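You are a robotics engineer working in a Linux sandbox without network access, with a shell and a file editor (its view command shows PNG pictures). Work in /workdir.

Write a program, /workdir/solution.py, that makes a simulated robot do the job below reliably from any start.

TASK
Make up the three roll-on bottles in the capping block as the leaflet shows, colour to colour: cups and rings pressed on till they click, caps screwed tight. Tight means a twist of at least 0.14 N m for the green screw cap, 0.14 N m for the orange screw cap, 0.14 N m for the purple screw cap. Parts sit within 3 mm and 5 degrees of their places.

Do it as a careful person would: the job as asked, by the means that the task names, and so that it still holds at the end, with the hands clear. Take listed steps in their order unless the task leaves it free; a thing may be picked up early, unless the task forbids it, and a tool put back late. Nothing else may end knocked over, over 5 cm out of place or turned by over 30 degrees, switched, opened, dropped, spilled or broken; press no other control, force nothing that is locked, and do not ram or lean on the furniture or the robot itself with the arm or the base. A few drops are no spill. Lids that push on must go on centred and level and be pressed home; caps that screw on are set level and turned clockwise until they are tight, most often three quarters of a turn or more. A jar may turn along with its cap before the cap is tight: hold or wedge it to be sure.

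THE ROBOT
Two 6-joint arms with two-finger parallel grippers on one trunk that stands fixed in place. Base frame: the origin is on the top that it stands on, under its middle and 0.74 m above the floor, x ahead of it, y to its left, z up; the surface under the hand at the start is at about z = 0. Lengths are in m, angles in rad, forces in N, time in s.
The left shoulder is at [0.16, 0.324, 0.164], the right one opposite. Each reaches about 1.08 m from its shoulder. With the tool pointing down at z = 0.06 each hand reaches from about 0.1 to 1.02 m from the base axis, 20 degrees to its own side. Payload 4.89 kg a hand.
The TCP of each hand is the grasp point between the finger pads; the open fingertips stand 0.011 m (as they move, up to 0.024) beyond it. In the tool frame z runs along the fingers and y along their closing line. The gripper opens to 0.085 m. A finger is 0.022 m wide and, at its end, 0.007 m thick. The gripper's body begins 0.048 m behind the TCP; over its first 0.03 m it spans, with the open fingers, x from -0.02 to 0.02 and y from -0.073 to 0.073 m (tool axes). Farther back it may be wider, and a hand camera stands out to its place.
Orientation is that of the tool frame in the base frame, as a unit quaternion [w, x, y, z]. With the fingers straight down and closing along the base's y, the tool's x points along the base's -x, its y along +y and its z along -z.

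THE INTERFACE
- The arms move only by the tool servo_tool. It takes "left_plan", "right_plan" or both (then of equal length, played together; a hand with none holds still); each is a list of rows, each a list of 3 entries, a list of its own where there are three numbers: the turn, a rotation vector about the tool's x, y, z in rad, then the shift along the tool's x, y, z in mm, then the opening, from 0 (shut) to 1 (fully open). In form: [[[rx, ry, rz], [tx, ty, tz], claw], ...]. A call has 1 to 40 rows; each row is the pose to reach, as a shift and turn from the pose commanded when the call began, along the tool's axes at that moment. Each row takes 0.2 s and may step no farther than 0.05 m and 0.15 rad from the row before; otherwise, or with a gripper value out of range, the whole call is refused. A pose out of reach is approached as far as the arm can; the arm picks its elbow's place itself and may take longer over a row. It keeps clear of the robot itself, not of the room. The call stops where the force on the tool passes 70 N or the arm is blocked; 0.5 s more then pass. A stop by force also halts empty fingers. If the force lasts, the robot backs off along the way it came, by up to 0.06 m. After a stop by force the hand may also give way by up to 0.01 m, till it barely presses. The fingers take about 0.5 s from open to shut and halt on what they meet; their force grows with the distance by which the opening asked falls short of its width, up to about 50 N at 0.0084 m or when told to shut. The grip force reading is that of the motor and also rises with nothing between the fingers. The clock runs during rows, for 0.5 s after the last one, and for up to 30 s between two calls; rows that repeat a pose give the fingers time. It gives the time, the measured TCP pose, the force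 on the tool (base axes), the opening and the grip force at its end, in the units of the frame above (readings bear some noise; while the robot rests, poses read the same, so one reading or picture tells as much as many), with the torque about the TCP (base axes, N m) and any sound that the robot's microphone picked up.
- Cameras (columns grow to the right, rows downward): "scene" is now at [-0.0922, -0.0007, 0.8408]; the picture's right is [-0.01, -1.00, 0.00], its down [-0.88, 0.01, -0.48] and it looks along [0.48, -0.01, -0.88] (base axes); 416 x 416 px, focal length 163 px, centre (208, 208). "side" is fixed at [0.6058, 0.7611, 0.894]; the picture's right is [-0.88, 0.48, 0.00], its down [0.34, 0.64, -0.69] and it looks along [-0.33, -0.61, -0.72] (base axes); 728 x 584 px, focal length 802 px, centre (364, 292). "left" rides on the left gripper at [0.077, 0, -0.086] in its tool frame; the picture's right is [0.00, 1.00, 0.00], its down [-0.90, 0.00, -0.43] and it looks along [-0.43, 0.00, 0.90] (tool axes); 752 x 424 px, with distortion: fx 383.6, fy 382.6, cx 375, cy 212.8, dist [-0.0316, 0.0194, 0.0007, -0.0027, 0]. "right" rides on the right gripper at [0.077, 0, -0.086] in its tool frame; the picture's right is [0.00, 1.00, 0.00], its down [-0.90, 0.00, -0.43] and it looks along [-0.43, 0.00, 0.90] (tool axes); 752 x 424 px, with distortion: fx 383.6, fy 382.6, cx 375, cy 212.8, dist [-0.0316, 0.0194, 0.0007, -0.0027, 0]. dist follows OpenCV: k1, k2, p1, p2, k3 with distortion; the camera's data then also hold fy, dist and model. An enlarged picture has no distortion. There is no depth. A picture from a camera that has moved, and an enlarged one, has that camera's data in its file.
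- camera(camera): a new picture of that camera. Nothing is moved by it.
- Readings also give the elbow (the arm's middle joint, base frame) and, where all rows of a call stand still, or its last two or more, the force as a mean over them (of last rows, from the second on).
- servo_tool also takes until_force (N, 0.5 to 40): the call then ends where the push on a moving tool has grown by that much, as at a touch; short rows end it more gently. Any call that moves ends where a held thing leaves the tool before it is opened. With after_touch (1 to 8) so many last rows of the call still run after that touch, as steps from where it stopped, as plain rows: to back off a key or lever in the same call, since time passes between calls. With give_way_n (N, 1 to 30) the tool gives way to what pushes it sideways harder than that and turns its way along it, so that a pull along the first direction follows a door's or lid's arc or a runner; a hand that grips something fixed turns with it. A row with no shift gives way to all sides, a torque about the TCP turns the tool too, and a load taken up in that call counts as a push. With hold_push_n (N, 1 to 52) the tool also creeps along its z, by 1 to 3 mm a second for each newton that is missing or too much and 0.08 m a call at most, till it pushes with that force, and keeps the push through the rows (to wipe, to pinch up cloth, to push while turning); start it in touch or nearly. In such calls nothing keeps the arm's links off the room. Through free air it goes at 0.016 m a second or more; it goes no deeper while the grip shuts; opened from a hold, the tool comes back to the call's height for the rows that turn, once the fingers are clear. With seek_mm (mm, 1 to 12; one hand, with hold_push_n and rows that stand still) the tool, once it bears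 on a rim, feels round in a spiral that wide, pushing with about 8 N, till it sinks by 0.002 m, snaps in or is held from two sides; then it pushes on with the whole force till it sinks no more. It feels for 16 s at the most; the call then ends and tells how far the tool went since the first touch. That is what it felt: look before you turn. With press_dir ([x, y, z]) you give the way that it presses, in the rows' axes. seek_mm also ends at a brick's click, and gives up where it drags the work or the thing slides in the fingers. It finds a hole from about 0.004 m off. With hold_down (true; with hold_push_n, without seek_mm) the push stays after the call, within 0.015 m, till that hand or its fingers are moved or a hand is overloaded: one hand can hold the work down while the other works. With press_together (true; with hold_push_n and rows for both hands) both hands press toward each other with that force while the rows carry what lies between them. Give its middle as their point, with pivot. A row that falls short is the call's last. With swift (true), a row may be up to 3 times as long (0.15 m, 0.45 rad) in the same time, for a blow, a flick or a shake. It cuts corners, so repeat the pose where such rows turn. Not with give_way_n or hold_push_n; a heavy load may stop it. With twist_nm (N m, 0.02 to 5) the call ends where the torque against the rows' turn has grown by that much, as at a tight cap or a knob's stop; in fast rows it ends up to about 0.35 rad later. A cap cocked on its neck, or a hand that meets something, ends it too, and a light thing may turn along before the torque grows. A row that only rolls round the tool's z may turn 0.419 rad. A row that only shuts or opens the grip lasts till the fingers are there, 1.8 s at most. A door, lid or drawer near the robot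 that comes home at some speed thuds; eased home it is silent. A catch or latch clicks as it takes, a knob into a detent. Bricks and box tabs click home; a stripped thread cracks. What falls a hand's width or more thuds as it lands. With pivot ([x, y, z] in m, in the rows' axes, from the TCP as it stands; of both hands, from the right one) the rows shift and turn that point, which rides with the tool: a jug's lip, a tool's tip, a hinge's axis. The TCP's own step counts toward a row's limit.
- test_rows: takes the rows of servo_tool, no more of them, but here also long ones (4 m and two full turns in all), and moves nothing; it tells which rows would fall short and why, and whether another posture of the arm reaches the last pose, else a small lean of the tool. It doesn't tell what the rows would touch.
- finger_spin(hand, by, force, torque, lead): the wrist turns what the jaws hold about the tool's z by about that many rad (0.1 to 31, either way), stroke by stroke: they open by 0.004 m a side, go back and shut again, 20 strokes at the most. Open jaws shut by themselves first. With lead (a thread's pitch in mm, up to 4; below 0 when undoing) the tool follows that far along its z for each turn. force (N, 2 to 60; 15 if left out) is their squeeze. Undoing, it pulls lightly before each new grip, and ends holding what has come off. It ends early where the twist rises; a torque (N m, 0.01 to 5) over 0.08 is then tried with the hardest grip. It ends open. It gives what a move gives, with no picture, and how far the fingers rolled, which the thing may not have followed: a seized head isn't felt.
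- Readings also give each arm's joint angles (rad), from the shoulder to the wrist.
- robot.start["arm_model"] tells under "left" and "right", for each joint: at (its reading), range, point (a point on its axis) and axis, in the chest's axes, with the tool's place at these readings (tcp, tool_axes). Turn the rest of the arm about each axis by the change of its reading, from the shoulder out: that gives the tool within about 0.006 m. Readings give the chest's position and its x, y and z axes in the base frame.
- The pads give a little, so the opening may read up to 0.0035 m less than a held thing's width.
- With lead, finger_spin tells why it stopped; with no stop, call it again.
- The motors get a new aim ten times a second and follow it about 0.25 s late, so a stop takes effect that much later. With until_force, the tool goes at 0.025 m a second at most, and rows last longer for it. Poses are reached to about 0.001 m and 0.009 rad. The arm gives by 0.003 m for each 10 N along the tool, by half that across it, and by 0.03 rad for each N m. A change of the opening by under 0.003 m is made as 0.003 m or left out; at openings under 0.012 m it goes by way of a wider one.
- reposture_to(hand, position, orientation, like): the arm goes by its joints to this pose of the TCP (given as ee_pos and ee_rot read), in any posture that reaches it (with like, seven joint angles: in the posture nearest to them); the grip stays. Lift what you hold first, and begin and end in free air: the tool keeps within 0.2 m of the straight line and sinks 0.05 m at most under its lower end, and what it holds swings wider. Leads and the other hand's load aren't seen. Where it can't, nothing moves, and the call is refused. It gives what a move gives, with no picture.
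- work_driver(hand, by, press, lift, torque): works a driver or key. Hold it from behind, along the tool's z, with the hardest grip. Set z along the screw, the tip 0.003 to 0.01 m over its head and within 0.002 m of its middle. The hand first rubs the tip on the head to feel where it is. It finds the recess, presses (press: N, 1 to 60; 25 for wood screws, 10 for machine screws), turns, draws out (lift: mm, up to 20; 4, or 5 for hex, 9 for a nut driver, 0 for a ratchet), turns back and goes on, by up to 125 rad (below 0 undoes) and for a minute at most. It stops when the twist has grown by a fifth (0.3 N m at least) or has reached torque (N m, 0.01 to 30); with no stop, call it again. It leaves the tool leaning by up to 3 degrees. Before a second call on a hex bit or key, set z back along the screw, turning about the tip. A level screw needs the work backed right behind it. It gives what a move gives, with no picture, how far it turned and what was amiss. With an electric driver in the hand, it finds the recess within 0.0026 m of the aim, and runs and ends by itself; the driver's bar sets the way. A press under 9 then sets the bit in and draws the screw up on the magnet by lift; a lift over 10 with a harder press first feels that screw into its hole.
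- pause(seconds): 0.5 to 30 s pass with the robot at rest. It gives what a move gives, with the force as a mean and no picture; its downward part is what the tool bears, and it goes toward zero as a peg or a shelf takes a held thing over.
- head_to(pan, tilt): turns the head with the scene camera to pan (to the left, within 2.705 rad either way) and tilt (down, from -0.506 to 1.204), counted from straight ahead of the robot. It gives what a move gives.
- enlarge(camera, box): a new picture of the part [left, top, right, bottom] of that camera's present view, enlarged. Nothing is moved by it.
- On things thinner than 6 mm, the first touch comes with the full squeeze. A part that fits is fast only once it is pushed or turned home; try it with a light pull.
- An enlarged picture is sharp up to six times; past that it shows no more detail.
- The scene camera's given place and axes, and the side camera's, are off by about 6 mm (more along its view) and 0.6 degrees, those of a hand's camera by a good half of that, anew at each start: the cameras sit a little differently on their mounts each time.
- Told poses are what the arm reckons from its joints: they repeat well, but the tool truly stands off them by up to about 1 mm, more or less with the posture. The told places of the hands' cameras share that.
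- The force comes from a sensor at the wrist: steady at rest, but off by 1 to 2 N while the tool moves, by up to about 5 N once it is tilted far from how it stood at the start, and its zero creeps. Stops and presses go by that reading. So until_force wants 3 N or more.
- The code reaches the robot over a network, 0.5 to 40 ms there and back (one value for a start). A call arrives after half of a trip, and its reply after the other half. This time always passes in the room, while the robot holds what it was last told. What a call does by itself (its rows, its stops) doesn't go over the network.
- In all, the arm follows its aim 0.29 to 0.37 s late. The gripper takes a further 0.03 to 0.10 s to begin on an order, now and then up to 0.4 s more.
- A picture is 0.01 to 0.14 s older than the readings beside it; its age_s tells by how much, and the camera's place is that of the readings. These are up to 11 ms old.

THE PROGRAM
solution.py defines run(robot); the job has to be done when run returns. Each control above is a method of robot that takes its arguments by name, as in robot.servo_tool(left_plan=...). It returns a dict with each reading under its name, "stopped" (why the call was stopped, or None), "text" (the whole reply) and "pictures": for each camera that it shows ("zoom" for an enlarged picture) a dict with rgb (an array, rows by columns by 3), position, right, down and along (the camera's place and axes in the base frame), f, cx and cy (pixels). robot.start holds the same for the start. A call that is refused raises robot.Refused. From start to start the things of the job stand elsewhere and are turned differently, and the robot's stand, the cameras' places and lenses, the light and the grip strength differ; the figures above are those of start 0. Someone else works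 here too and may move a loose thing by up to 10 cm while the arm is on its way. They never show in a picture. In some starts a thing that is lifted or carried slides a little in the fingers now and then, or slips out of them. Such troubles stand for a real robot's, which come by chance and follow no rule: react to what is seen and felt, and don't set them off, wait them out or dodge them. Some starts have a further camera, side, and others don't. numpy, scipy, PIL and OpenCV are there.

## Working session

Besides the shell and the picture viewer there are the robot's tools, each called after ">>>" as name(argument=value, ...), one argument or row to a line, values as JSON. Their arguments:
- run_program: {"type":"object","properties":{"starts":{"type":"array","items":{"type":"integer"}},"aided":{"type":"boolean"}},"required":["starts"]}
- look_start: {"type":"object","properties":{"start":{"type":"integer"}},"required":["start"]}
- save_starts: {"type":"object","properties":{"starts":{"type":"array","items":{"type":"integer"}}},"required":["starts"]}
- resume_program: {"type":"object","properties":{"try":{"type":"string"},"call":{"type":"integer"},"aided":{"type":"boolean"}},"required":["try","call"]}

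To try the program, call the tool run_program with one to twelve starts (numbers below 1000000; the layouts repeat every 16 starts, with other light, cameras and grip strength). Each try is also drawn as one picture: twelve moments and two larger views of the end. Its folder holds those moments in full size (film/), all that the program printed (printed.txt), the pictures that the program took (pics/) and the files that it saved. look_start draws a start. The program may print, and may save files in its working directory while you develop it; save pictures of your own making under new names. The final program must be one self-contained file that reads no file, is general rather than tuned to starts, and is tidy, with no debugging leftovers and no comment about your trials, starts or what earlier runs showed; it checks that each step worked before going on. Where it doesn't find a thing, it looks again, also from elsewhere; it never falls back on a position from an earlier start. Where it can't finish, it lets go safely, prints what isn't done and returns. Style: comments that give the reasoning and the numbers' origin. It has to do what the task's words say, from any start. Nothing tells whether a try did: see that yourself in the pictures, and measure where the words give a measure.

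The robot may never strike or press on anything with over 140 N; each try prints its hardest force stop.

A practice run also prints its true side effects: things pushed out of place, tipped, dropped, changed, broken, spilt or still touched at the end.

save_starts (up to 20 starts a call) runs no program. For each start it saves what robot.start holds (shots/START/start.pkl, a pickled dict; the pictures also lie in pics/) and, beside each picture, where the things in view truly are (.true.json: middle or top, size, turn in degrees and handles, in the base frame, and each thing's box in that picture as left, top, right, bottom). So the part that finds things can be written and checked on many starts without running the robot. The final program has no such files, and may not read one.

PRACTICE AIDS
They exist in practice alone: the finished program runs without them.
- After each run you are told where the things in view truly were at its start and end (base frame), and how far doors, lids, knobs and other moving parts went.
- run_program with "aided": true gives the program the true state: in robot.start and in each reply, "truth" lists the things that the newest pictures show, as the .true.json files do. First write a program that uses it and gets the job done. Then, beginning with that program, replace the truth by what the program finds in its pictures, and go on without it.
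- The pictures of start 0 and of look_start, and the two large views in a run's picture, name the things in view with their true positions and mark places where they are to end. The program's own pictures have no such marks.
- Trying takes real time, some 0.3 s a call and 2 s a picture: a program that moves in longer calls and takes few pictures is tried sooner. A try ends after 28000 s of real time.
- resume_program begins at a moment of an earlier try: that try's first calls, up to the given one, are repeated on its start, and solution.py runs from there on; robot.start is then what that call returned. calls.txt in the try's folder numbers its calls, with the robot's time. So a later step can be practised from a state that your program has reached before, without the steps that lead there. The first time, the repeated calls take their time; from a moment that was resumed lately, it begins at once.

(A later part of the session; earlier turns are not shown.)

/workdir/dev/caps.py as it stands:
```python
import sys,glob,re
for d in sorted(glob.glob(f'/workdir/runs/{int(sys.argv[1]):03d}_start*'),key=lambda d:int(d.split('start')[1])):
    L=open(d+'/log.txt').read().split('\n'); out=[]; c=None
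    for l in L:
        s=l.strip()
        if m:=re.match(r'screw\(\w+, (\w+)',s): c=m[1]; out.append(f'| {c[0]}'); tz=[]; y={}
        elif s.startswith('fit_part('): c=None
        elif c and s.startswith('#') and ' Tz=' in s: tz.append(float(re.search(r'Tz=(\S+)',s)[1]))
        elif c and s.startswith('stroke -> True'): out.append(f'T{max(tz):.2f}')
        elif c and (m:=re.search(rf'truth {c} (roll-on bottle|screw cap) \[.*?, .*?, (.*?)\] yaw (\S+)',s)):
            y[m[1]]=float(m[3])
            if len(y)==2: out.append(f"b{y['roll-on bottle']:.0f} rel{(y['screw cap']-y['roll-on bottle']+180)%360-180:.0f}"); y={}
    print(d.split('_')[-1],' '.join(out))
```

View /workdir/runs/028_start205/film.png

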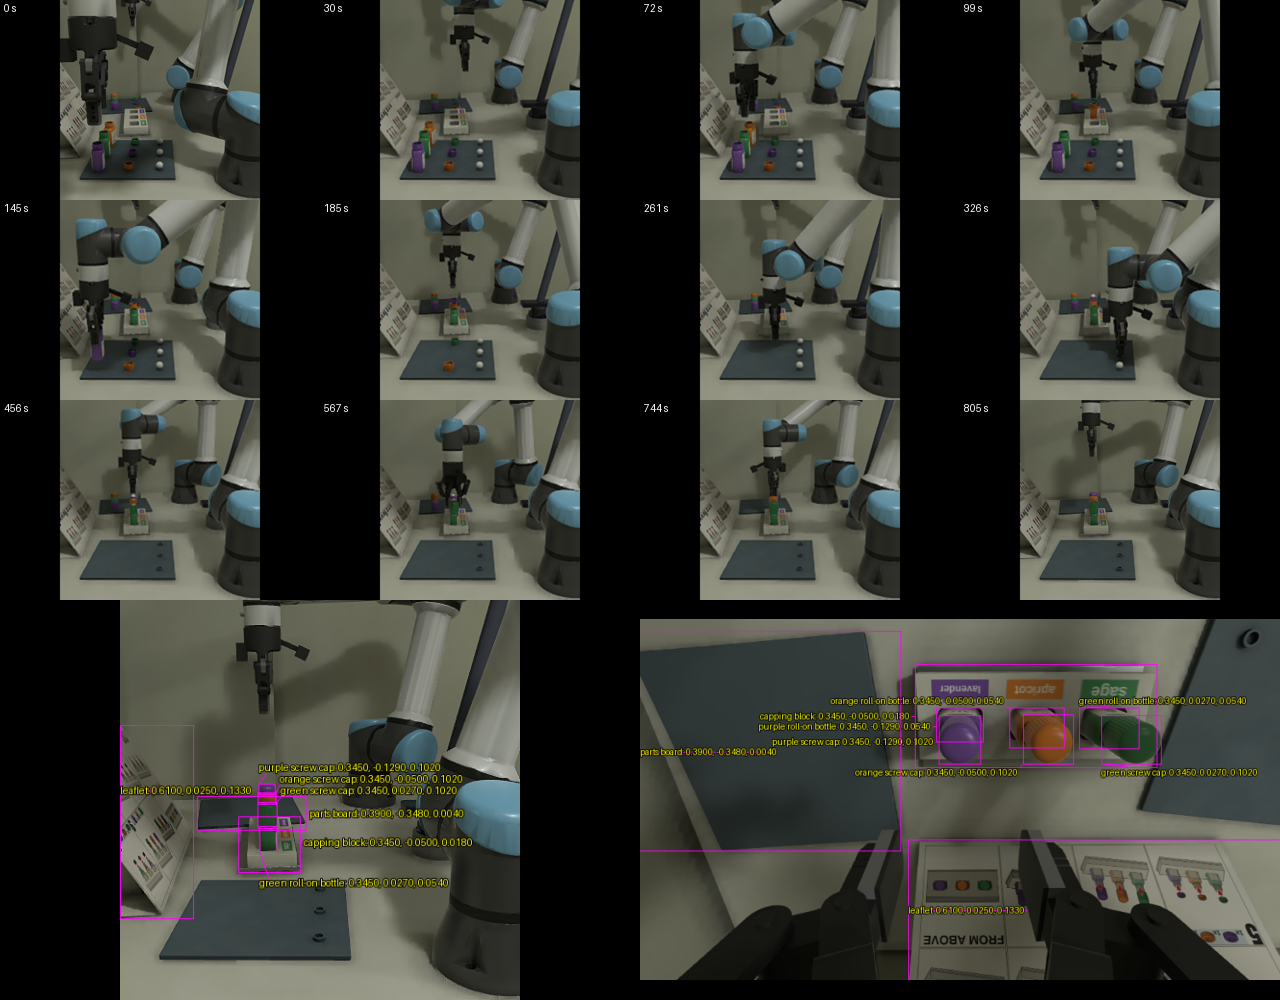

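```bash
cd /workdir && python3 dev/caps.py 25; python3 dev/caps.py 24; for s in 205; do ls runs/028_start$s/pics/*.png | tail -42 | xargs -n1 basename | tr '\n' ' '; done
```

```text
start100 | g T0.27 b-100 rel-55 b-90 rel-55 | o T0.38 b-100 rel-70 b-90 rel-70 | p T0.39 b-100 rel8 b-90 rel8
start101 | g T0.17 b-99 rel-66 b-90 rel-66 | o T0.22 b-100 rel-71 b-90 rel-72 | p T0.25 b-100 rel-1 b-90 rel-1
start102 | g T0.36 b-100 rel-62 b-90 rel-63 | o T0.23 b-99 rel-76 b-90 rel-76 | p T0.20 b-99 rel1 b-90 rel1
start103 | g T0.26 b-100 rel-84 b-90 rel-84 | o T0.23 b-100 rel-81 b-91 rel-81 | p T0.23 b-99 rel6 b-91 rel7
start104 | g T0.21 b-98 rel-53 b-90 rel-54 | o T0.23 b-99 rel-75 b-90 rel-75 | p T0.24 b-98 rel2 b-90 rel2
start105 | g T0.29 b-100 rel-63 b-90 rel-63 | o T0.36 b-100 rel-78 b-90 rel-78 | p T0.28 b-100 rel1 b-90 rel1
start106 | g T0.26 b-99 rel3 b-90 rel3 | o T0.23 b-100 rel-68 b-90 rel-69 | p T0.24 b-98 rel10 b-90 rel10
start107 | g T0.24 b-100 rel-71 b-90 rel-71 | o T0.30 b-100 rel-95 b-90 rel-95 | p T0.23 b-100 rel-1 b-90 rel-2
start108 | g T0.26 b-99 rel-85 b-90 rel-86 | o T0.25 b-99 rel-86 b-91 rel-85 | p T0.26 b-99 rel12 b-90 rel11
start109 | g T0.22 b-99 rel-85 b-90 rel-85 | o T0.23 b-99 rel-84 b-90 rel-83 | p T0.21 b-99 rel11 b-90 rel11
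start110 | g T0.23 b-100 rel-55 b-90 rel-55 | o T0.20 b-100 rel-74 b-90 rel-74 | p T0.21 b-100 rel3 b-90 rel2
start111 | g T0.29 b-100 rel-67 b-90 rel-67 | o T0.34 b-100 rel-78 b-90 rel-79 | p T0.26 b-99 rel1 b-90 rel1
start1 | g T0.25 b-100 rel-59 b-90 rel-59 | o T0.57 b-100 rel-75 b-90 rel-75 | p T0.24 b-100 rel6 b-90 rel5
start7 | g T0.28 b-99 rel-84 b-90 rel-84 | o T0.26 b-100 rel-79 b-89 rel-80 | p T0.25 b-99 rel7 b-90 rel7
start41 | g T0.34 b-100 rel-63 b-90 rel-64 | o T0.24 b-100 rel-75 b-90 rel-76 | p T0.21 b-99 rel3 b-90 rel3
start42 | g T0.22 b-100 rel-46 b-90 rel-47 | o T0.38 b-100 rel-71 b-90 rel-72 | p T0.25 b-100 rel9 b-90 rel9
start48 | g T0.25 b-100 rel-49 b-90 rel-50 | o T0.23 b-100 rel-72 b-100 rel-74 b-90 rel-74 | p T0.25 b-100 rel0 b-100 rel0 b-90 rel0
start54 | g T0.44 b-100 rel-63 b-90 rel-63 | o T0.21 b-100 rel-77 b-90 rel-78 | p T0.23 b-100 rel-6 b-90 rel-6
start67 | g T0.22 b-100 rel-51 b-100 rel-51 b-90 rel-51 | o T0.22 b-100 rel-65 b-90 rel-66 | p T0.30 b-100 rel9 b-90 rel8
start82 | g T0.24 b-100 rel-52 b-90 rel-52 | o T0.20 b-99 rel-74 b-90 rel-74 | p T0.27 b-99 rel1 b-90 rel1
start84 | g T0.24 b-100 rel-53 b-91 rel-53 | o T0.23 b-100 rel-70 b-90 rel-70 | p T0.22 b-100 rel11 b-91 rel11
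start85 | g T0.30 b-100 rel-60 b-90 rel-60 | o T0.44 b-100 rel-76 b-90 rel-76 | p T0.25 b-100 rel5 b-90 rel4
208_zoom.png 212_left.png 213_zoom.png 216_zoom.png 221_zoom.png 227_zoom.png 232_right.png 233_zoom.png 236_zoom.png 240_zoom.png 247_zoom.png 254_right.png 255_zoom.png 258_zoom.png 262_zoom.png 269_zoom.png 275_right.png 276_zoom.png 279_zoom.png 284_zoom.png 290_zoom.png 297_right.png 298_zoom.png 301_zoom.png 305_zoom.png 312_zoom.png 332_zoom.png 339_zoom.png 342_right.png 343_zoom.png 346_zoom.png 350_zoom.png 357_zoom.png 376_zoom.png 382_zoom.png 386_right.png 387_zoom.png 390_zoom.png 394_zoom.png 400_zoom.png 422_zoom.png 428_zoom.png 
```

```bash
cd /workdir && cat > dev/sheet_end.py <<'E'
import sys,glob,os,cv2,numpy as np
rows=[]
for d in sorted(glob.glob(f'/workdir/runs/{int(sys.argv[1]):03d}_start*'),key=lambda d:int(d.split('start')[1])):
    P=sorted(glob.glob(d+'/pics/*.png')); wide=[i for i,p in enumerate(P) if 'zoom' not in p][-3:]
    row=[]
    for i in wide:
        im=cv2.imread(P[i+3]); h,w=im.shape[:2]; s=min(230/w,300/h); im=cv2.resize(im,None,fx=s,fy=s,interpolation=cv2.INTER_AREA)
        t=np.zeros((300,230,3),np.uint8); t[:im.shape[0],:im.shape[1]]=im[:300,:230]
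        cv2.putText(t,d.split('start')[1],(4,16),0,0.55,(0,255,255),2); row.append(t)
    rows.append(np.hstack(row))
while len(rows)%2: rows.append(np.zeros_like(rows[0]))
g=[np.hstack(rows[k:k+2]) for k in range(0,len(rows),2)]
cv2.imwrite('/workdir/view/end_a.png',np.vstack(g[:3])); cv2.imwrite('/workdir/view/end_b.png',np.vstack(g[3:]))
E
python3 dev/sheet_end.py 28; cat runs/028_start201/printed.txt
```

```text
purple bottle: it has slipped out of the fingers
green: done
orange: done
purple: done
```

View /workdir/view/end_a.png

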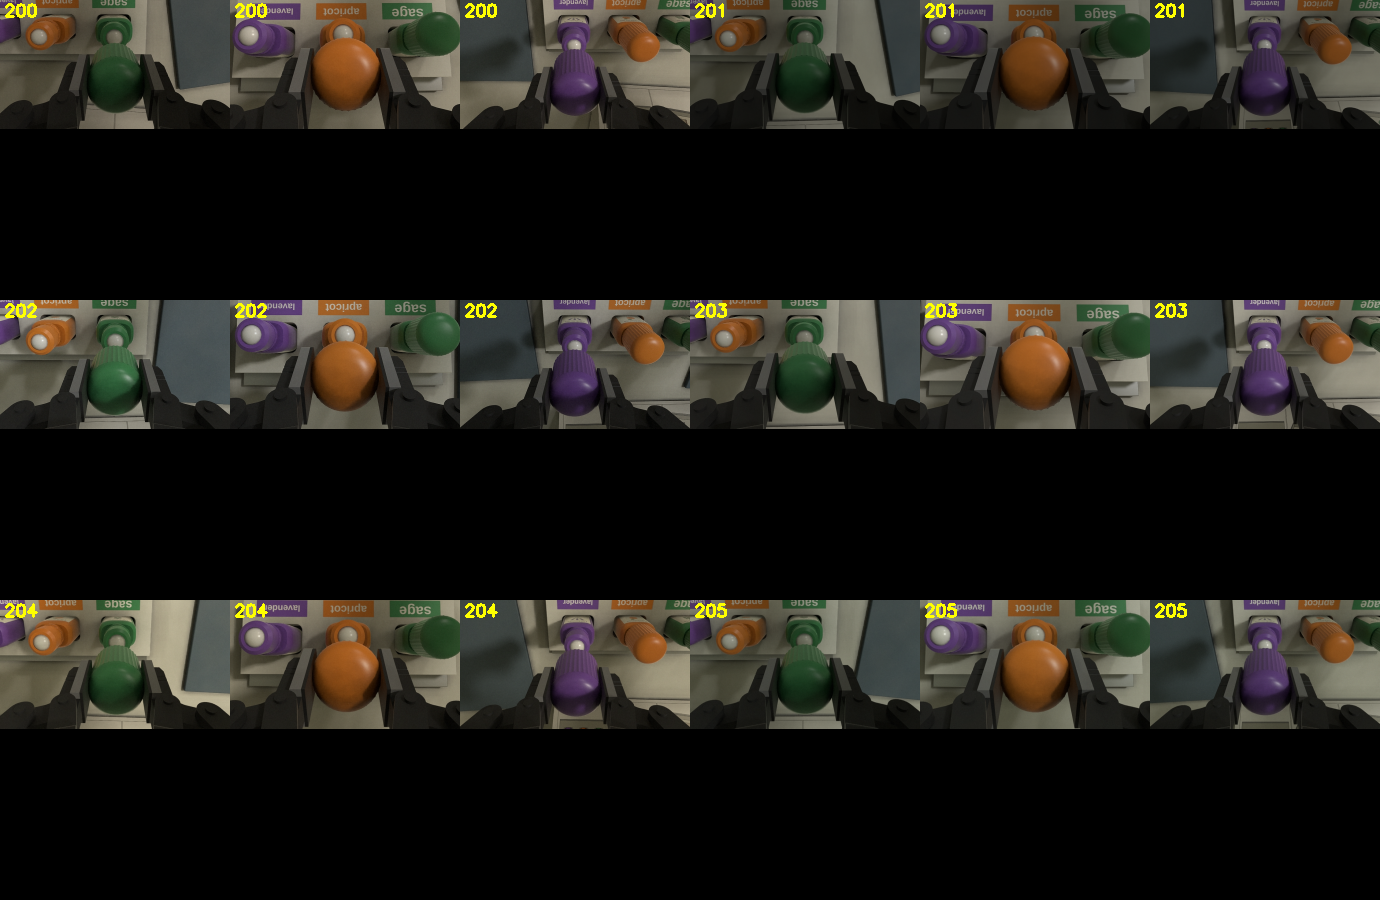

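View /workdir/view/end_b.png

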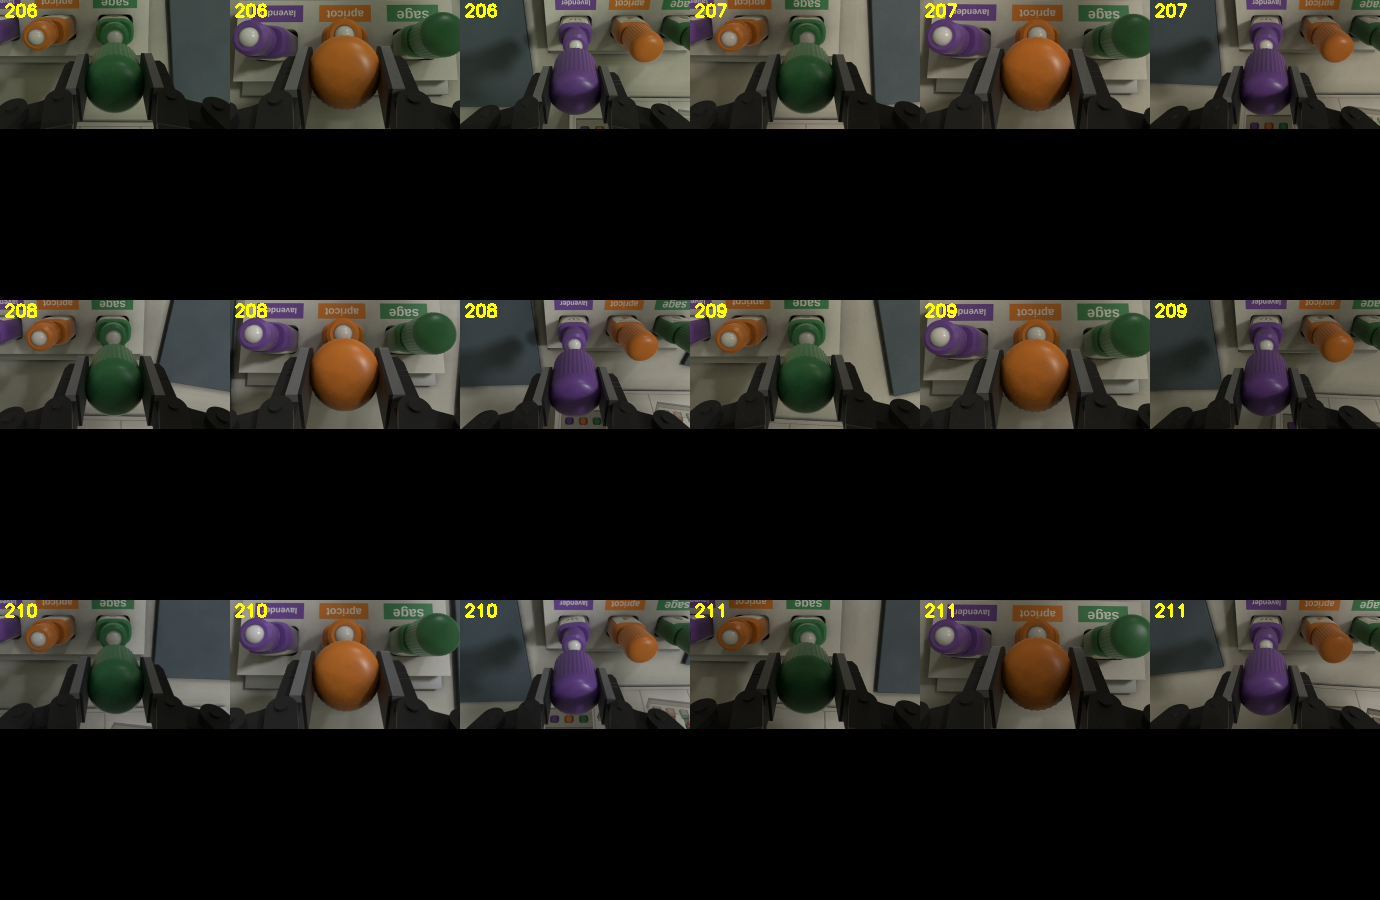

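```bash
cd /workdir
cat > dev/wides.py <<'E'
import sys,glob,cv2,numpy as np
rows=[]
for a in sys.argv[2:]:
    s,lo,n=map(int,a.split(':'))
    P=[p for p in sorted(glob.glob(f'/workdir/runs/{int(sys.argv[1]):03d}_start{s}/pics/*.png')) if 'zoom' not in p and not p.split('/')[-1].startswith('000')][lo:lo+n]
    row=[]
    for p in P:
        im=cv2.resize(cv2.imread(p),(376,212),interpolation=cv2.INTER_AREA); cv2.putText(im,f"{s} {p.split('/')[-1][:-4]}",(4,16),0,0.5,(0,255,255),1); row.append(im)
    row+= [np.zeros((212,376,3),np.uint8)]*(n-len(row)); rows.append(np.hstack(row))
cv2.imwrite('/workdir/view/a.png',np.vstack(rows))
E
for s in 201 203 206 208; do echo $s; ls runs/028_start$s/pics/*.png | grep -v zoom | xargs -n1 basename | head -32 | tr '\n' ' '; echo; done
```

```text
201
000_left.png 000_right.png 000_scene.png 000_side.png 002_right.png 005_right.png 007_right.png 010_right.png 012_right.png 017_left.png 019_left.png 022_left.png 024_left.png 027_left.png 030_left.png 033_right.png 038_left.png 049_left.png 061_left.png 071_left.png 082_left.png 094_left.png 098_left.png 104_left.png 113_left.png 124_left.png 148_left.png 171_left.png 193_left.png 213_left.png 249_left.png 269_right.png 
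203
000_left.png 000_right.png 000_scene.png 000_side.png 002_right.png 005_right.png 007_right.png 010_right.png 012_right.png 017_left.png 019_left.png 022_left.png 024_left.png 027_left.png 030_left.png 033_right.png 038_left.png 049_left.png 060_left.png 070_left.png 082_left.png 091_left.png 103_left.png 126_left.png 134_left.png 138_left.png 143_left.png 165_left.png 188_left.png 206_left.png 232_left.png 251_right.png 
206
000_left.png 000_right.png 000_scene.png 000_side.png 002_right.png 005_right.png 007_right.png 010_right.png 012_right.png 017_left.png 019_left.png 022_left.png 024_left.png 027_left.png 030_left.png 033_right.png 038_left.png 049_left.png 061_left.png 071_left.png 082_left.png 092_left.png 103_left.png 126_left.png 134_left.png 138_left.png 143_left.png 165_left.png 188_left.png 206_left.png 226_left.png 246_right.png 
208
000_left.png 000_right.png 000_scene.png 000_side.png 002_right.png 005_right.png 007_right.png 010_right.png 012_right.png 017_left.png 019_left.png 022_left.png 024_left.png 027_left.png 030_left.png 033_right.png 038_left.png 049_left.png 060_left.png 070_left.png 082_left.png 092_left.png 103_left.png 127_left.png 130_left.png 134_left.png 139_left.png 161_left.png 184_left.png 202_left.png 222_left.png 242_right.png xargs: basename: terminated by signal 13
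xargs: basename: terminated by signal 13
xargs: basename: terminated by signal 13
xargs: basename: terminated by signal 13
```

>>> run_program(
  starts=[212,213,214,215,316,417,518,619,720,821,922,1023],
)

```text
start 212: the program ran to its end; ended at 1029 s after 441 calls; force stops 0; side effects: none; picture: runs/029_start212/film.png
truly, at the start (base frame, m): green roll-on bottle middle [0.415, 0.274, 0.048], turned -87.0 degrees; roller ball middle [0.254, 0.375, 0.022], turned 175.0 degrees; orange roll-on bottle middle [0.407, 0.19, 0.048], turned -106.0 degrees; roller ball middle [0.246, 0.29, 0.022], turned 175.0 degrees; purple roll-on bottle middle [0.423, 0.359, 0.048], turned -91.0 degrees; roller ball middle [0.238, 0.206, 0.022], turned 175.0 degrees; green ball cup middle [0.323, 0.198, 0.018], turned -95.0 degrees; green snap ring middle [0.281, -0.372, 0.014], turned -86.0 degrees; green screw cap middle [0.384, -0.279, 0.03], turned -86.0 degrees; orange ball cup middle [0.339, 0.367, 0.018], turned -95.0 degrees; orange snap ring middle [0.268, -0.203, 0.014], turned -86.0 degrees; orange screw cap middle [0.39, -0.364, 0.03], turned -86.0 degrees; purple ball cup middle [0.331, 0.282, 0.018], turned -95.0 degrees; purple snap ring middle [0.274, -0.287, 0.014], turned -86.0 degrees; purple screw cap middle [0.377, -0.194, 0.03], turned -86.0 degrees; capping block middle [0.345, 0.0, 0.018], turned -90.0 degrees
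truly, at the end (base frame, m): green roll-on bottle middle [0.345, 0.078, 0.054], turned -90.0 degrees; roller ball middle [0.345, 0.078, 0.105], turned 177.0 degrees; orange roll-on bottle middle [0.345, -0.001, 0.054], turned -90.0 degrees; roller ball middle [0.345, -0.001, 0.105], turned -179.0 degrees; purple roll-on bottle middle [0.345, -0.078, 0.054], turned -91.0 degrees; roller ball middle [0.345, -0.078, 0.105], turned -177.0 degrees; green ball cup middle [0.345, 0.078, 0.095], turned -96.0 degrees; green snap ring middle [0.345, 0.078, 0.105], turned -161.0 degrees; green screw cap middle [0.345, 0.078, 0.102], turned -146.0 degrees; orange ball cup middle [0.345, -0.001, 0.095], turned -96.0 degrees; orange snap ring middle [0.345, -0.001, 0.105], turned -103.0 degrees; orange screw cap middle [0.345, -0.001, 0.102], turned -161.0 degrees; purple ball cup middle [0.345, -0.078, 0.095], turned -96.0 degrees; purple snap ring middle [0.345, -0.078, 0.105], turned -146.0 degrees; purple screw cap middle [0.345, -0.078, 0.102], turned -82.0 degrees; capping block middle [0.345, 0.0, 0.018], turned -90.0 degrees
green bottle: it has slipped out of the fingers
green: done
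orange: done
purple: done

start 213: the program ran to its end; ended at 803 s after 384 calls; force stops 0; side effects: none; picture: runs/029_start213/film.png
truly, at the start (base frame, m): green roll-on bottle middle [0.428, 0.266, 0.048], turned -80.0 degrees; roller ball middle [0.256, 0.346, 0.022], turned -178.0 degrees; orange roll-on bottle middle [0.43, 0.181, 0.048], turned -99.0 degrees; roller ball middle [0.258, 0.261, 0.022], turned -178.0 degrees; purple roll-on bottle middle [0.426, 0.351, 0.048], turned -84.0 degrees; roller ball middle [0.261, 0.176, 0.022], turned -178.0 degrees; green ball cup middle [0.346, 0.178, 0.018], turned -88.0 degrees; green snap ring middle [0.37, -0.415, 0.014], turned -91.0 degrees; green screw cap middle [0.482, -0.332, 0.03], turned -91.0 degrees; orange ball cup middle [0.341, 0.348, 0.018], turned -88.0 degrees; orange snap ring middle [0.374, -0.245, 0.014], turned -91.0 degrees; orange screw cap middle [0.48, -0.417, 0.03], turned -91.0 degrees; purple ball cup middle [0.343, 0.263, 0.018], turned -88.0 degrees; purple snap ring middle [0.372, -0.33, 0.014], turned -91.0 degrees; purple screw cap middle [0.484, -0.247, 0.03], turned -91.0 degrees; leaflet middle [0.597, 0.075, 0.133], turned -89.0 degrees
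truly, at the end (base frame, m): green roll-on bottle middle [0.345, 0.028, 0.054], turned -90.0 degrees; roller ball middle [0.345, 0.028, 0.105], turned 177.0 degrees; orange roll-on bottle middle [0.345, -0.051, 0.054], turned -90.0 degrees; roller ball middle [0.345, -0.051, 0.105], turned -169.0 degrees; purple roll-on bottle middle [0.345, -0.129, 0.054], turned -90.0 degrees; green ball cup middle [0.345, 0.028, 0.095], turned -88.0 degrees; green screw cap middle [0.345, 0.028, 0.102], turned -147.0 degrees; orange ball cup middle [0.345, -0.051, 0.095], turned -88.0 degrees; orange snap ring middle [0.345, -0.051, 0.105], turned -89.0 degrees; orange screw cap middle [0.345, -0.051, 0.102], turned -162.0 degrees; purple ball cup middle [0.345, -0.129, 0.095], turned -88.0 degrees; purple screw cap middle [0.345, -0.129, 0.102], turned -86.0 degrees; capping block middle [0.345, -0.05, 0.018], turned -90.0 degrees; parts board middle [0.432, -0.331, 0.004], turned -91.0 degrees; leaflet middle [0.597, 0.075, 0.133], turned -89.0 degrees
green: done
orange: done
purple: done

start 214: the program ran to its end; ended at 802 s after 385 calls; force stops 0; side effects: none; picture: runs/029_start214/film.png
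truly, at the start (base frame, m): green roll-on bottle middle [0.414, 0.251, 0.048], turned -87.0 degrees; roller ball middle [0.252, 0.35, 0.022], turned 175.0 degrees; orange roll-on bottle middle [0.407, 0.167, 0.048], turned -106.0 degrees; roller ball middle [0.245, 0.265, 0.022], turned 175.0 degrees; purple roll-on bottle middle [0.421, 0.336, 0.048], turned -91.0 degrees; roller ball middle [0.238, 0.18, 0.022], turned 175.0 degrees; green ball cup middle [0.323, 0.174, 0.018], turned -95.0 degrees; green snap ring middle [0.304, -0.418, 0.014], turned -94.0 degrees; green screw cap middle [0.419, -0.34, 0.03], turned -94.0 degrees; orange ball cup middle [0.337, 0.343, 0.018], turned -95.0 degrees; orange snap ring middle [0.315, -0.248, 0.014], turned -94.0 degrees; orange screw cap middle [0.413, -0.425, 0.03], turned -94.0 degrees; purple ball cup middle [0.33, 0.258, 0.018], turned -95.0 degrees; purple snap ring middle [0.309, -0.333, 0.014], turned -94.0 degrees; purple screw cap middle [0.425, -0.255, 0.03], turned -94.0 degrees; leaflet middle [0.614, 0.033, 0.133], turned -90.0 degrees
truly, at the end (base frame, m): green roll-on bottle middle [0.345, 0.028, 0.054], turned -90.0 degrees; roller ball middle [0.345, 0.028, 0.105], turned 171.0 degrees; orange roll-on bottle middle [0.345, -0.049, 0.054], turned -90.0 degrees; roller ball middle [0.345, -0.049, 0.105], turned 177.0 degrees; purple roll-on bottle middle [0.345, -0.128, 0.054], turned -90.0 degrees; roller ball middle [0.345, -0.128, 0.105], turned -175.0 degrees; green ball cup middle [0.345, 0.028, 0.095], turned -95.0 degrees; green snap ring middle [0.345, 0.028, 0.105], turned -168.0 degrees; green screw cap middle [0.345, 0.028, 0.102], turned -154.0 degrees; orange ball cup middle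 [0.345, -0.049, 0.095], turned -95.0 degrees; orange snap ring middle [0.345, -0.049, 0.105], turned -94.0 degrees; orange screw cap middle [0.345, -0.049, 0.102], turned -165.0 degrees; purple ball cup middle [0.345, -0.128, 0.095], turned -95.0 degrees; purple snap ring middle [0.345, -0.128, 0.105], turned -139.0 degrees; purple screw cap middle [0.345, -0.128, 0.102], turned -85.0 degrees; capping block middle [0.345, -0.05, 0.018], turned -90.0 degrees
green: done
orange: done
purple: done

start 215: the program ran to its end; ended at 793 s after 380 calls; force stops 0; side effects: none; picture: runs/029_start215/film.png
truly, at the start (base frame, m): green roll-on bottle middle [0.449, 0.291, 0.048], turned -81.0 degrees; roller ball middle [0.277, 0.373, 0.022], turned -179.0 degrees; orange roll-on bottle middle [0.45, 0.206, 0.048], turned -100.0 degrees; roller ball middle [0.279, 0.288, 0.022], turned -179.0 degrees; purple roll-on bottle middle [0.447, 0.376, 0.048], turned -85.0 degrees; roller ball middle [0.28, 0.203, 0.022], turned -179.0 degrees; green ball cup middle [0.365, 0.205, 0.018], turned -89.0 degrees; green snap ring middle [0.328, -0.431, 0.014], turned -85.0 degrees; green screw cap middle [0.43, -0.337, 0.03], turned -85.0 degrees; orange ball cup middle [0.362, 0.375, 0.018], turned -89.0 degrees; orange snap ring middle [0.313, -0.262, 0.014], turned -85.0 degrees; orange screw cap middle [0.437, -0.422, 0.03], turned -85.0 degrees; purple ball cup middle [0.364, 0.29, 0.018], turned -89.0 degrees; purple snap ring middle [0.32, -0.347, 0.014], turned -85.0 degrees; purple screw cap middle [0.422, -0.252, 0.03], turned -85.0 degrees; leaflet middle [0.61, 0.025, 0.133], turned -90.0 degrees
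truly, at the end (base frame, m): green roll-on bottle middle [0.345, 0.027, 0.054], turned -91.0 degrees; roller ball middle [0.345, 0.027, 0.105], turned 170.0 degrees; orange roll-on bottle middle [0.345, -0.051, 0.054], turned -90.0 degrees; roller ball middle [0.345, -0.051, 0.105], turned 179.0 degrees; purple roll-on bottle middle [0.345, -0.129, 0.054], turned -90.0 degrees; roller ball middle [0.345, -0.129, 0.105], turned -172.0 degrees; green ball cup middle [0.345, 0.027, 0.095], turned -89.0 degrees; green snap ring middle [0.345, 0.027, 0.105], turned -161.0 degrees; green screw cap middle [0.345, 0.027, 0.102], turned -174.0 degrees; orange ball cup middle [0.345, -0.051, 0.095], turned -89.0 degrees; orange snap ring middle [0.345, -0.051, 0.105], turned -85.0 degrees; orange screw cap middle [0.345, -0.051, 0.102], turned -166.0 degrees; purple ball cup middle [0.345, -0.129, 0.095], turned -90.0 degrees; purple snap ring middle [0.345, -0.129, 0.105], turned -145.0 degrees; purple screw cap middle [0.345, -0.129, 0.102], turned -80.0 degrees; capping block middle [0.345, -0.05, 0.018], turned -90.0 degrees
green: done
orange: done
purple: done

start 316: the program ran to its end; ended at 807 s after 386 calls; force stops 0; side effects: none; picture: runs/029_start316/film.png
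truly, at the start (base frame, m): green roll-on bottle middle [0.422, 0.271, 0.048], turned -85.0 degrees; roller ball middle [0.257, 0.365, 0.022], turned 177.0 degrees; orange roll-on bottle middle [0.418, 0.186, 0.048], turned -104.0 degrees; roller ball middle [0.253, 0.28, 0.022], turned 177.0 degrees; purple roll-on bottle middle [0.427, 0.356, 0.048], turned -89.0 degrees; roller ball middle [0.248, 0.195, 0.022], turned 177.0 degrees; green ball cup middle [0.333, 0.19, 0.018], turned -93.0 degrees; green snap ring middle [0.36, -0.436, 0.014], turned -86.0 degrees; green screw cap middle [0.463, -0.343, 0.03], turned -86.0 degrees; orange ball cup middle [0.342, 0.36, 0.018], turned -93.0 degrees; orange snap ring middle [0.347, -0.267, 0.014], turned -86.0 degrees; orange screw cap middle [0.469, -0.428, 0.03], turned -86.0 degrees; purple ball cup middle [0.338, 0.275, 0.018], turned -93.0 degrees; purple snap ring middle [0.353, -0.352, 0.014], turned -86.0 degrees; purple screw cap middle [0.457, -0.259, 0.03], turned -86.0 degrees; leaflet middle [0.608, 0.032, 0.133], turned -91.0 degrees
truly, at the end (base frame, m): green roll-on bottle middle [0.345, 0.029, 0.054], turned -90.0 degrees; roller ball middle [0.345, 0.029, 0.105], turned -174.0 degrees; orange roll-on bottle middle [0.345, -0.05, 0.054], turned -90.0 degrees; roller ball middle [0.345, -0.05, 0.105], turned 177.0 degrees; purple roll-on bottle middle [0.345, -0.129, 0.054], turned -90.0 degrees; roller ball middle [0.345, -0.129, 0.105], turned -163.0 degrees; green ball cup middle [0.345, 0.029, 0.095], turned -93.0 degrees; green snap ring middle [0.345, 0.029, 0.105], turned -161.0 degrees; green screw cap middle [0.345, 0.029, 0.102], turned -174.0 degrees; orange ball cup middle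 [0.345, -0.05, 0.095], turned -93.0 degrees; orange snap ring middle [0.345, -0.05, 0.105], turned -85.0 degrees; orange screw cap middle [0.345, -0.05, 0.102], turned -174.0 degrees; purple ball cup middle [0.345, -0.129, 0.095], turned -92.0 degrees; purple snap ring middle [0.345, -0.129, 0.105], turned -145.0 degrees; purple screw cap middle [0.345, -0.129, 0.102], turned -86.0 degrees; capping block middle [0.345, -0.05, 0.018], turned -90.0 degrees
green: done
orange: done
purple: done

start 417: the program ran to its end; ended at 840 s after 406 calls; force stops 0; side effects: none; picture: runs/029_start417/film.png
truly, at the start (base frame, m): green roll-on bottle middle [0.391, 0.284, 0.048], turned -69.0 degrees; roller ball middle [0.206, 0.328, 0.022], turned -167.0 degrees; orange roll-on bottle middle [0.41, 0.201, 0.048], turned -88.0 degrees; roller ball middle [0.226, 0.245, 0.022], turned -167.0 degrees; purple roll-on bottle middle [0.372, 0.367, 0.048], turned -73.0 degrees; roller ball middle [0.245, 0.163, 0.022], turned -167.0 degrees; green ball cup middle [0.327, 0.182, 0.018], turned -77.0 degrees; green snap ring middle [0.302, -0.433, 0.014], turned -89.0 degrees; green screw cap middle [0.411, -0.347, 0.03], turned -89.0 degrees; orange ball cup middle [0.289, 0.347, 0.018], turned -77.0 degrees; orange snap ring middle [0.3, -0.263, 0.014], turned -89.0 degrees; orange screw cap middle [0.412, -0.432, 0.03], turned -89.0 degrees; purple ball cup middle [0.308, 0.265, 0.018], turned -77.0 degrees; purple snap ring middle [0.301, -0.348, 0.014], turned -89.0 degrees; purple screw cap middle [0.41, -0.262, 0.03], turned -89.0 degrees; parts board middle [0.308, 0.265, 0.007], turned -77.0 degrees
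truly, at the end (base frame, m): green roll-on bottle middle [0.345, 0.027, 0.054], turned -90.0 degrees; roller ball middle [0.345, 0.027, 0.105], turned -134.0 degrees; orange roll-on bottle middle [0.345, -0.051, 0.054], turned -90.0 degrees; roller ball middle [0.345, -0.051, 0.105], turned -164.0 degrees; purple roll-on bottle middle [0.345, -0.129, 0.054], turned -90.0 degrees; roller ball middle [0.345, -0.129, 0.105], turned -139.0 degrees; green ball cup middle [0.345, 0.027, 0.095], turned -77.0 degrees; green snap ring middle [0.345, 0.027, 0.105], turned -166.0 degrees; green screw cap middle [0.345, 0.027, 0.102], turned -149.0 degrees; orange ball cup middle [0.345, -0.051, 0.095], turned -79.0 degrees; orange snap ring middle [0.345, -0.051, 0.105], turned -90.0 degrees; orange screw cap middle [0.345, -0.051, 0.102], turned -160.0 degrees; purple ball cup middle [0.345, -0.129, 0.095], turned -78.0 degrees; purple snap ring middle [0.345, -0.129, 0.105], turned -148.0 degrees; purple screw cap middle [0.345, -0.129, 0.102], turned -85.0 degrees; capping block middle [0.345, -0.05, 0.018], turned -90.0 degrees
purple cap: it has been moved
green: done
orange: done
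purple: done

start 518: the program ran to its end; ended at 807 s after 385 calls; force stops 0; side effects: none; picture: runs/029_start518/film.png
truly, at the start (base frame, m): green roll-on bottle middle [0.414, 0.251, 0.048], turned -87.0 degrees; roller ball middle [0.252, 0.35, 0.022], turned 175.0 degrees; orange roll-on bottle middle [0.408, 0.166, 0.048], turned -106.0 degrees; roller ball middle [0.245, 0.265, 0.022], turned 175.0 degrees; purple roll-on bottle middle [0.421, 0.336, 0.048], turned -91.0 degrees; roller ball middle [0.238, 0.18, 0.022], turned 175.0 degrees; green ball cup middle [0.323, 0.173, 0.018], turned -95.0 degrees; green snap ring middle [0.303, -0.418, 0.014], turned -94.0 degrees; green screw cap middle [0.419, -0.34, 0.03], turned -94.0 degrees; orange ball cup middle [0.337, 0.343, 0.018], turned -95.0 degrees; orange snap ring middle [0.315, -0.248, 0.014], turned -94.0 degrees; orange screw cap middle [0.413, -0.425, 0.03], turned -94.0 degrees; purple ball cup middle [0.33, 0.258, 0.018], turned -95.0 degrees; purple snap ring middle [0.309, -0.333, 0.014], turned -94.0 degrees; purple screw cap middle [0.424, -0.255, 0.03], turned -94.0 degrees; leaflet middle [0.614, 0.033, 0.133], turned -90.0 degrees
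truly, at the end (base frame, m): green roll-on bottle middle [0.345, 0.027, 0.054], turned -90.0 degrees; roller ball middle [0.345, 0.027, 0.105], turned 149.0 degrees; orange roll-on bottle middle [0.345, -0.05, 0.054], turned -90.0 degrees; roller ball middle [0.345, -0.05, 0.105], turned 174.0 degrees; purple roll-on bottle middle [0.345, -0.128, 0.054], turned -90.0 degrees; roller ball middle [0.345, -0.128, 0.105], turned -177.0 degrees; green ball cup middle [0.345, 0.027, 0.095], turned -95.0 degrees; green snap ring middle [0.345, 0.027, 0.105], turned -168.0 degrees; green screw cap middle [0.345, 0.027, 0.102], turned -153.0 degrees; orange ball cup middle [0.345, -0.05, 0.095], turned -95.0 degrees; orange snap ring middle [0.345, -0.05, 0.105], turned -94.0 degrees; orange screw cap middle [0.345, -0.05, 0.102], turned -168.0 degrees; purple ball cup middle [0.345, -0.128, 0.095], turned -94.0 degrees; purple snap ring middle [0.345, -0.128, 0.105], turned -139.0 degrees; purple screw cap middle [0.345, -0.128, 0.102], turned -94.0 degrees; capping block middle [0.345, -0.05, 0.018], turned -90.0 degrees
green: done
orange: done
purple: done

start 619: the program ran to its end; ended at 813 s after 390 calls; force stops 0; side effects: none; picture: runs/029_start619/film.png
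truly, at the start (base frame, m): green roll-on bottle middle [0.423, 0.285, 0.048], turned -73.0 degrees; roller ball middle [0.241, 0.342, 0.022], turned -171.0 degrees; orange roll-on bottle middle [0.436, 0.201, 0.048], turned -92.0 degrees; roller ball middle [0.255, 0.258, 0.022], turned -171.0 degrees; purple roll-on bottle middle [0.409, 0.369, 0.048], turned -77.0 degrees; roller ball middle [0.268, 0.174, 0.022], turned -171.0 degrees; green ball cup middle [0.352, 0.188, 0.018], turned -81.0 degrees; green snap ring middle [0.291, -0.41, 0.014], turned -91.0 degrees; green screw cap middle [0.402, -0.326, 0.03], turned -91.0 degrees; orange ball cup middle [0.325, 0.356, 0.018], turned -81.0 degrees; orange snap ring middle [0.293, -0.24, 0.014], turned -91.0 degrees; orange screw cap middle [0.401, -0.411, 0.03], turned -91.0 degrees; purple ball cup middle [0.339, 0.272, 0.018], turned -81.0 degrees; purple snap ring middle [0.292, -0.325, 0.014], turned -91.0 degrees; purple screw cap middle [0.403, -0.241, 0.03], turned -91.0 degrees; leaflet middle [0.608, 0.02, 0.133], turned -88.0 degrees
truly, at the end (base frame, m): green roll-on bottle middle [0.345, 0.027, 0.054], turned -90.0 degrees; roller ball middle [0.345, 0.027, 0.105], turned -147.0 degrees; orange roll-on bottle middle [0.345, -0.05, 0.054], turned -90.0 degrees; roller ball middle [0.345, -0.05, 0.105], turned -167.0 degrees; purple roll-on bottle middle [0.345, -0.128, 0.054], turned -90.0 degrees; roller ball middle [0.345, -0.128, 0.105], turned -158.0 degrees; green ball cup middle [0.345, 0.027, 0.095], turned -80.0 degrees; green snap ring middle [0.345, 0.027, 0.105], turned -175.0 degrees; green screw cap middle [0.345, 0.027, 0.102], turned -166.0 degrees; orange ball cup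 middle [0.345, -0.05, 0.095], turned -81.0 degrees; orange snap ring middle [0.345, -0.05, 0.105], turned -90.0 degrees; orange screw cap middle [0.345, -0.05, 0.102], turned -180.0 degrees; purple ball cup middle [0.345, -0.128, 0.095], turned -81.0 degrees; purple snap ring middle [0.345, -0.128, 0.105], turned -151.0 degrees; purple screw cap middle [0.345, -0.128, 0.102], turned -84.0 degrees; capping block middle [0.345, -0.05, 0.018], turned -90.0 degrees
green: done
orange: done
purple: done

start 720: the program ran to its end; ended at 809 s after 381 calls; force stops 0; side effects: none; picture: runs/029_start720/film.png
truly, at the start (base frame, m): green roll-on bottle middle [0.419, 0.235, 0.048], turned -92.0 degrees; roller ball middle [0.266, 0.348, 0.022], turned 170.0 degrees; orange roll-on bottle middle [0.405, 0.152, 0.048], turned -111.0 degrees; roller ball middle [0.252, 0.264, 0.022], turned 170.0 degrees; purple roll-on bottle middle [0.434, 0.319, 0.048], turned -96.0 degrees; roller ball middle [0.237, 0.181, 0.022], turned 170.0 degrees; green ball cup middle [0.321, 0.166, 0.018], turned -100.0 degrees; green screw cap middle [0.416, -0.327, 0.03], turned -88.0 degrees; orange ball cup middle [0.35, 0.334, 0.018], turned -100.0 degrees; orange snap ring middle [0.303, -0.245, 0.014], turned -88.0 degrees; orange screw cap middle [0.419, -0.411, 0.03], turned -88.0 degrees; purple ball cup middle [0.336, 0.25, 0.018], turned -100.0 degrees; purple screw cap middle [0.413, -0.242, 0.03], turned -88.0 degrees; leaflet middle [0.607, 0.042, 0.133], turned -91.0 degrees; capping block middle [0.345, -0.05, 0.018], turned -90.0 degrees; parts board middle [0.336, 0.25, 0.007], turned -100.0 degrees
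truly, at the end (base frame, m): green roll-on bottle middle [0.345, 0.029, 0.054], turned -90.0 degrees; roller ball middle [0.345, 0.029, 0.105], turned 169.0 degrees; orange roll-on bottle middle [0.345, -0.05, 0.054], turned -90.0 degrees; roller ball middle [0.345, -0.05, 0.105], turned 169.0 degrees; purple roll-on bottle middle [0.346, -0.128, 0.054], turned -90.0 degrees; roller ball middle [0.346, -0.128, 0.105], turned 178.0 degrees; green ball cup middle [0.345, 0.029, 0.095], turned -100.0 degrees; green screw cap middle [0.345, 0.029, 0.102], turned -141.0 degrees; orange ball cup middle [0.345, -0.05, 0.095], turned -100.0 degrees; orange snap ring middle [0.345, -0.05, 0.105], turned -89.0 degrees; orange screw cap middle [0.345, -0.05, 0.102], turned -163.0 degrees; purple ball cup middle [0.346, -0.128, 0.095], turned -100.0 degrees; purple screw cap middle [0.346, -0.128, 0.102], turned -85.0 degrees; capping block middle [0.345, -0.05, 0.018], turned -90.0 degrees; parts board middle [0.366, -0.328, 0.004], turned -88.0 degrees; leaflet middle [0.607, 0.042, 0.133], turned -91.0 degrees
green: done
orange: done
purple: done

start 821: the program ran to its end; ended at 823 s after 386 calls; force stops 0; side effects: none; picture: runs/029_start821/film.png
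truly, at the start (base frame, m): green roll-on bottle middle [0.428, 0.266, 0.048], turned -80.0 degrees; roller ball middle [0.256, 0.346, 0.022], turned -178.0 degrees; orange roll-on bottle middle [0.43, 0.181, 0.048], turned -99.0 degrees; roller ball middle [0.258, 0.261, 0.022], turned -178.0 degrees; purple roll-on bottle middle [0.426, 0.351, 0.048], turned -84.0 degrees; roller ball middle [0.261, 0.176, 0.022], turned -178.0 degrees; green ball cup middle [0.346, 0.178, 0.018], turned -88.0 degrees; green snap ring middle [0.37, -0.415, 0.014], turned -91.0 degrees; green screw cap middle [0.482, -0.332, 0.03], turned -91.0 degrees; orange ball cup middle [0.341, 0.348, 0.018], turned -88.0 degrees; orange snap ring middle [0.374, -0.245, 0.014], turned -91.0 degrees; orange screw cap middle [0.48, -0.417, 0.03], turned -91.0 degrees; purple ball cup middle [0.343, 0.263, 0.018], turned -88.0 degrees; purple snap ring middle [0.372, -0.33, 0.014], turned -91.0 degrees; purple screw cap middle [0.484, -0.247, 0.03], turned -91.0 degrees; leaflet middle [0.597, 0.075, 0.133], turned -89.0 degrees
truly, at the end (base frame, m): green roll-on bottle middle [0.345, 0.028, 0.054], turned -90.0 degrees; roller ball middle [0.345, 0.028, 0.105], turned -146.0 degrees; orange roll-on bottle middle [0.345, -0.051, 0.054], turned -90.0 degrees; roller ball middle [0.345, -0.051, 0.105], turned -180.0 degrees; purple roll-on bottle middle [0.345, -0.129, 0.054], turned -90.0 degrees; roller ball middle [0.345, -0.129, 0.105], turned -163.0 degrees; green ball cup middle [0.345, 0.028, 0.095], turned -91.0 degrees; green screw cap middle [0.345, 0.028, 0.102], turned -164.0 degrees; orange ball cup middle [0.345, -0.051, 0.095], turned -89.0 degrees; orange snap ring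 middle [0.345, -0.051, 0.105], turned -91.0 degrees; orange screw cap middle [0.345, -0.051, 0.102], turned -165.0 degrees; purple ball cup middle [0.345, -0.129, 0.095], turned -89.0 degrees; purple snap ring middle [0.345, -0.129, 0.105], turned -151.0 degrees; purple screw cap middle [0.345, -0.129, 0.102], turned -84.0 degrees; capping block middle [0.345, -0.05, 0.018], turned -90.0 degrees; parts board middle [0.432, -0.331, 0.004], turned -91.0 degrees
green: done
orange: done
purple: done

start 922: the program ran to its end; ended at 806 s after 379 calls; force stops 0; side effects: none; picture: runs/029_start922/film.png
truly, at the start (base frame, m): green roll-on bottle middle [0.442, 0.172, 0.048], turned -85.0 degrees; roller ball middle [0.277, 0.266, 0.022], turned 177.0 degrees; orange roll-on bottle middle [0.438, 0.087, 0.048], turned -104.0 degrees; roller ball middle [0.273, 0.181, 0.022], turned 177.0 degrees; purple roll-on bottle middle [0.447, 0.257, 0.048], turned -89.0 degrees; roller ball middle [0.268, 0.096, 0.022], turned 177.0 degrees; green ball cup middle [0.353, 0.092, 0.018], turned -93.0 degrees; green snap ring middle [0.28, -0.468, 0.014], turned -87.0 degrees; green screw cap middle [0.385, -0.377, 0.03], turned -87.0 degrees; orange ball cup middle [0.362, 0.261, 0.018], turned -93.0 degrees; orange snap ring middle [0.27, -0.299, 0.014], turned -87.0 degrees; orange screw cap middle [0.39, -0.462, 0.03], turned -87.0 degrees; purple ball cup middle [0.357, 0.176, 0.018], turned -93.0 degrees; purple snap ring middle [0.275, -0.383, 0.014], turned -87.0 degrees; purple screw cap middle [0.38, -0.293, 0.03], turned -87.0 degrees; parts board middle [0.357, 0.176, 0.007], turned -93.0 degrees
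truly, at the end (base frame, m): green roll-on bottle middle [0.345, -0.022, 0.054], turned -90.0 degrees; roller ball middle [0.345, -0.022, 0.105], turned -180.0 degrees; orange roll-on bottle middle [0.345, -0.099, 0.054], turned -90.0 degrees; roller ball middle [0.345, -0.099, 0.105], turned -165.0 degrees; purple roll-on bottle middle [0.345, -0.177, 0.054], turned -90.0 degrees; roller ball middle [0.345, -0.178, 0.105], turned 180.0 degrees; green ball cup middle [0.345, -0.022, 0.095], turned -93.0 degrees; green snap ring middle [0.345, -0.022, 0.105], turned -162.0 degrees; green screw cap middle [0.345, -0.022, 0.102], turned -138.0 degrees; orange ball cup middle [0.345, -0.099, 0.095], turned -93.0 degrees; orange snap ring middle [0.345, -0.099, 0.105], turned -87.0 degrees; orange screw cap middle [0.345, -0.099, 0.102], turned -162.0 degrees; purple ball cup middle [0.345, -0.178, 0.095], turned -93.0 degrees; purple snap ring middle [0.345, -0.178, 0.105], turned -131.0 degrees; purple screw cap middle [0.345, -0.178, 0.102], turned -86.0 degrees; capping block middle [0.345, -0.1, 0.018], turned -90.0 degrees
green: done
orange: done
purple: done

start 1023: the program ran to its end; ended at 806 s after 389 calls; force stops 0; side effects: none; picture: runs/029_start1023/film.png
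truly, at the start (base frame, m): green roll-on bottle middle [0.425, 0.267, 0.048], turned -76.0 degrees; roller ball middle [0.246, 0.333, 0.022], turned -174.0 degrees; orange roll-on bottle middle [0.434, 0.183, 0.048], turned -95.0 degrees; roller ball middle [0.256, 0.249, 0.022], turned -174.0 degrees; purple roll-on bottle middle [0.415, 0.352, 0.048], turned -80.0 degrees; roller ball middle [0.265, 0.164, 0.022], turned -174.0 degrees; green ball cup middle [0.35, 0.173, 0.018], turned -84.0 degrees; green snap ring middle [0.286, -0.426, 0.014], turned -93.0 degrees; green screw cap middle [0.4, -0.347, 0.03], turned -93.0 degrees; orange ball cup middle [0.331, 0.342, 0.018], turned -84.0 degrees; orange snap ring middle [0.295, -0.256, 0.014], turned -93.0 degrees; orange screw cap middle [0.395, -0.432, 0.03], turned -93.0 degrees; purple ball cup middle [0.34, 0.258, 0.018], turned -84.0 degrees; purple snap ring middle [0.29, -0.341, 0.014], turned -93.0 degrees; purple screw cap middle [0.405, -0.262, 0.03], turned -93.0 degrees; leaflet middle [0.605, 0.028, 0.133], turned -90.0 degrees
truly, at the end (base frame, m): green roll-on bottle middle [0.345, 0.027, 0.054], turned -90.0 degrees; roller ball middle [0.345, 0.027, 0.105], turned -175.0 degrees; orange roll-on bottle middle [0.345, -0.051, 0.054], turned -90.0 degrees; roller ball middle [0.345, -0.051, 0.105], turned -163.0 degrees; purple roll-on bottle middle [0.345, -0.129, 0.054], turned -90.0 degrees; roller ball middle [0.345, -0.129, 0.105], turned -171.0 degrees; green ball cup middle [0.345, 0.027, 0.095], turned -84.0 degrees; green snap ring middle [0.345, 0.027, 0.105], turned -168.0 degrees; green screw cap middle [0.345, 0.027, 0.102], turned -153.0 degrees; orange ball cup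 middle [0.345, -0.051, 0.095], turned -83.0 degrees; orange snap ring middle [0.345, -0.051, 0.105], turned -94.0 degrees; orange screw cap middle [0.345, -0.051, 0.102], turned -168.0 degrees; purple ball cup middle [0.345, -0.129, 0.095], turned -85.0 degrees; purple snap ring middle [0.345, -0.129, 0.105], turned -140.0 degrees; purple screw cap middle [0.345, -0.129, 0.102], turned -87.0 degrees; capping block middle [0.345, -0.05, 0.018], turned -90.0 degrees
green: done
orange: done
purple: done
```

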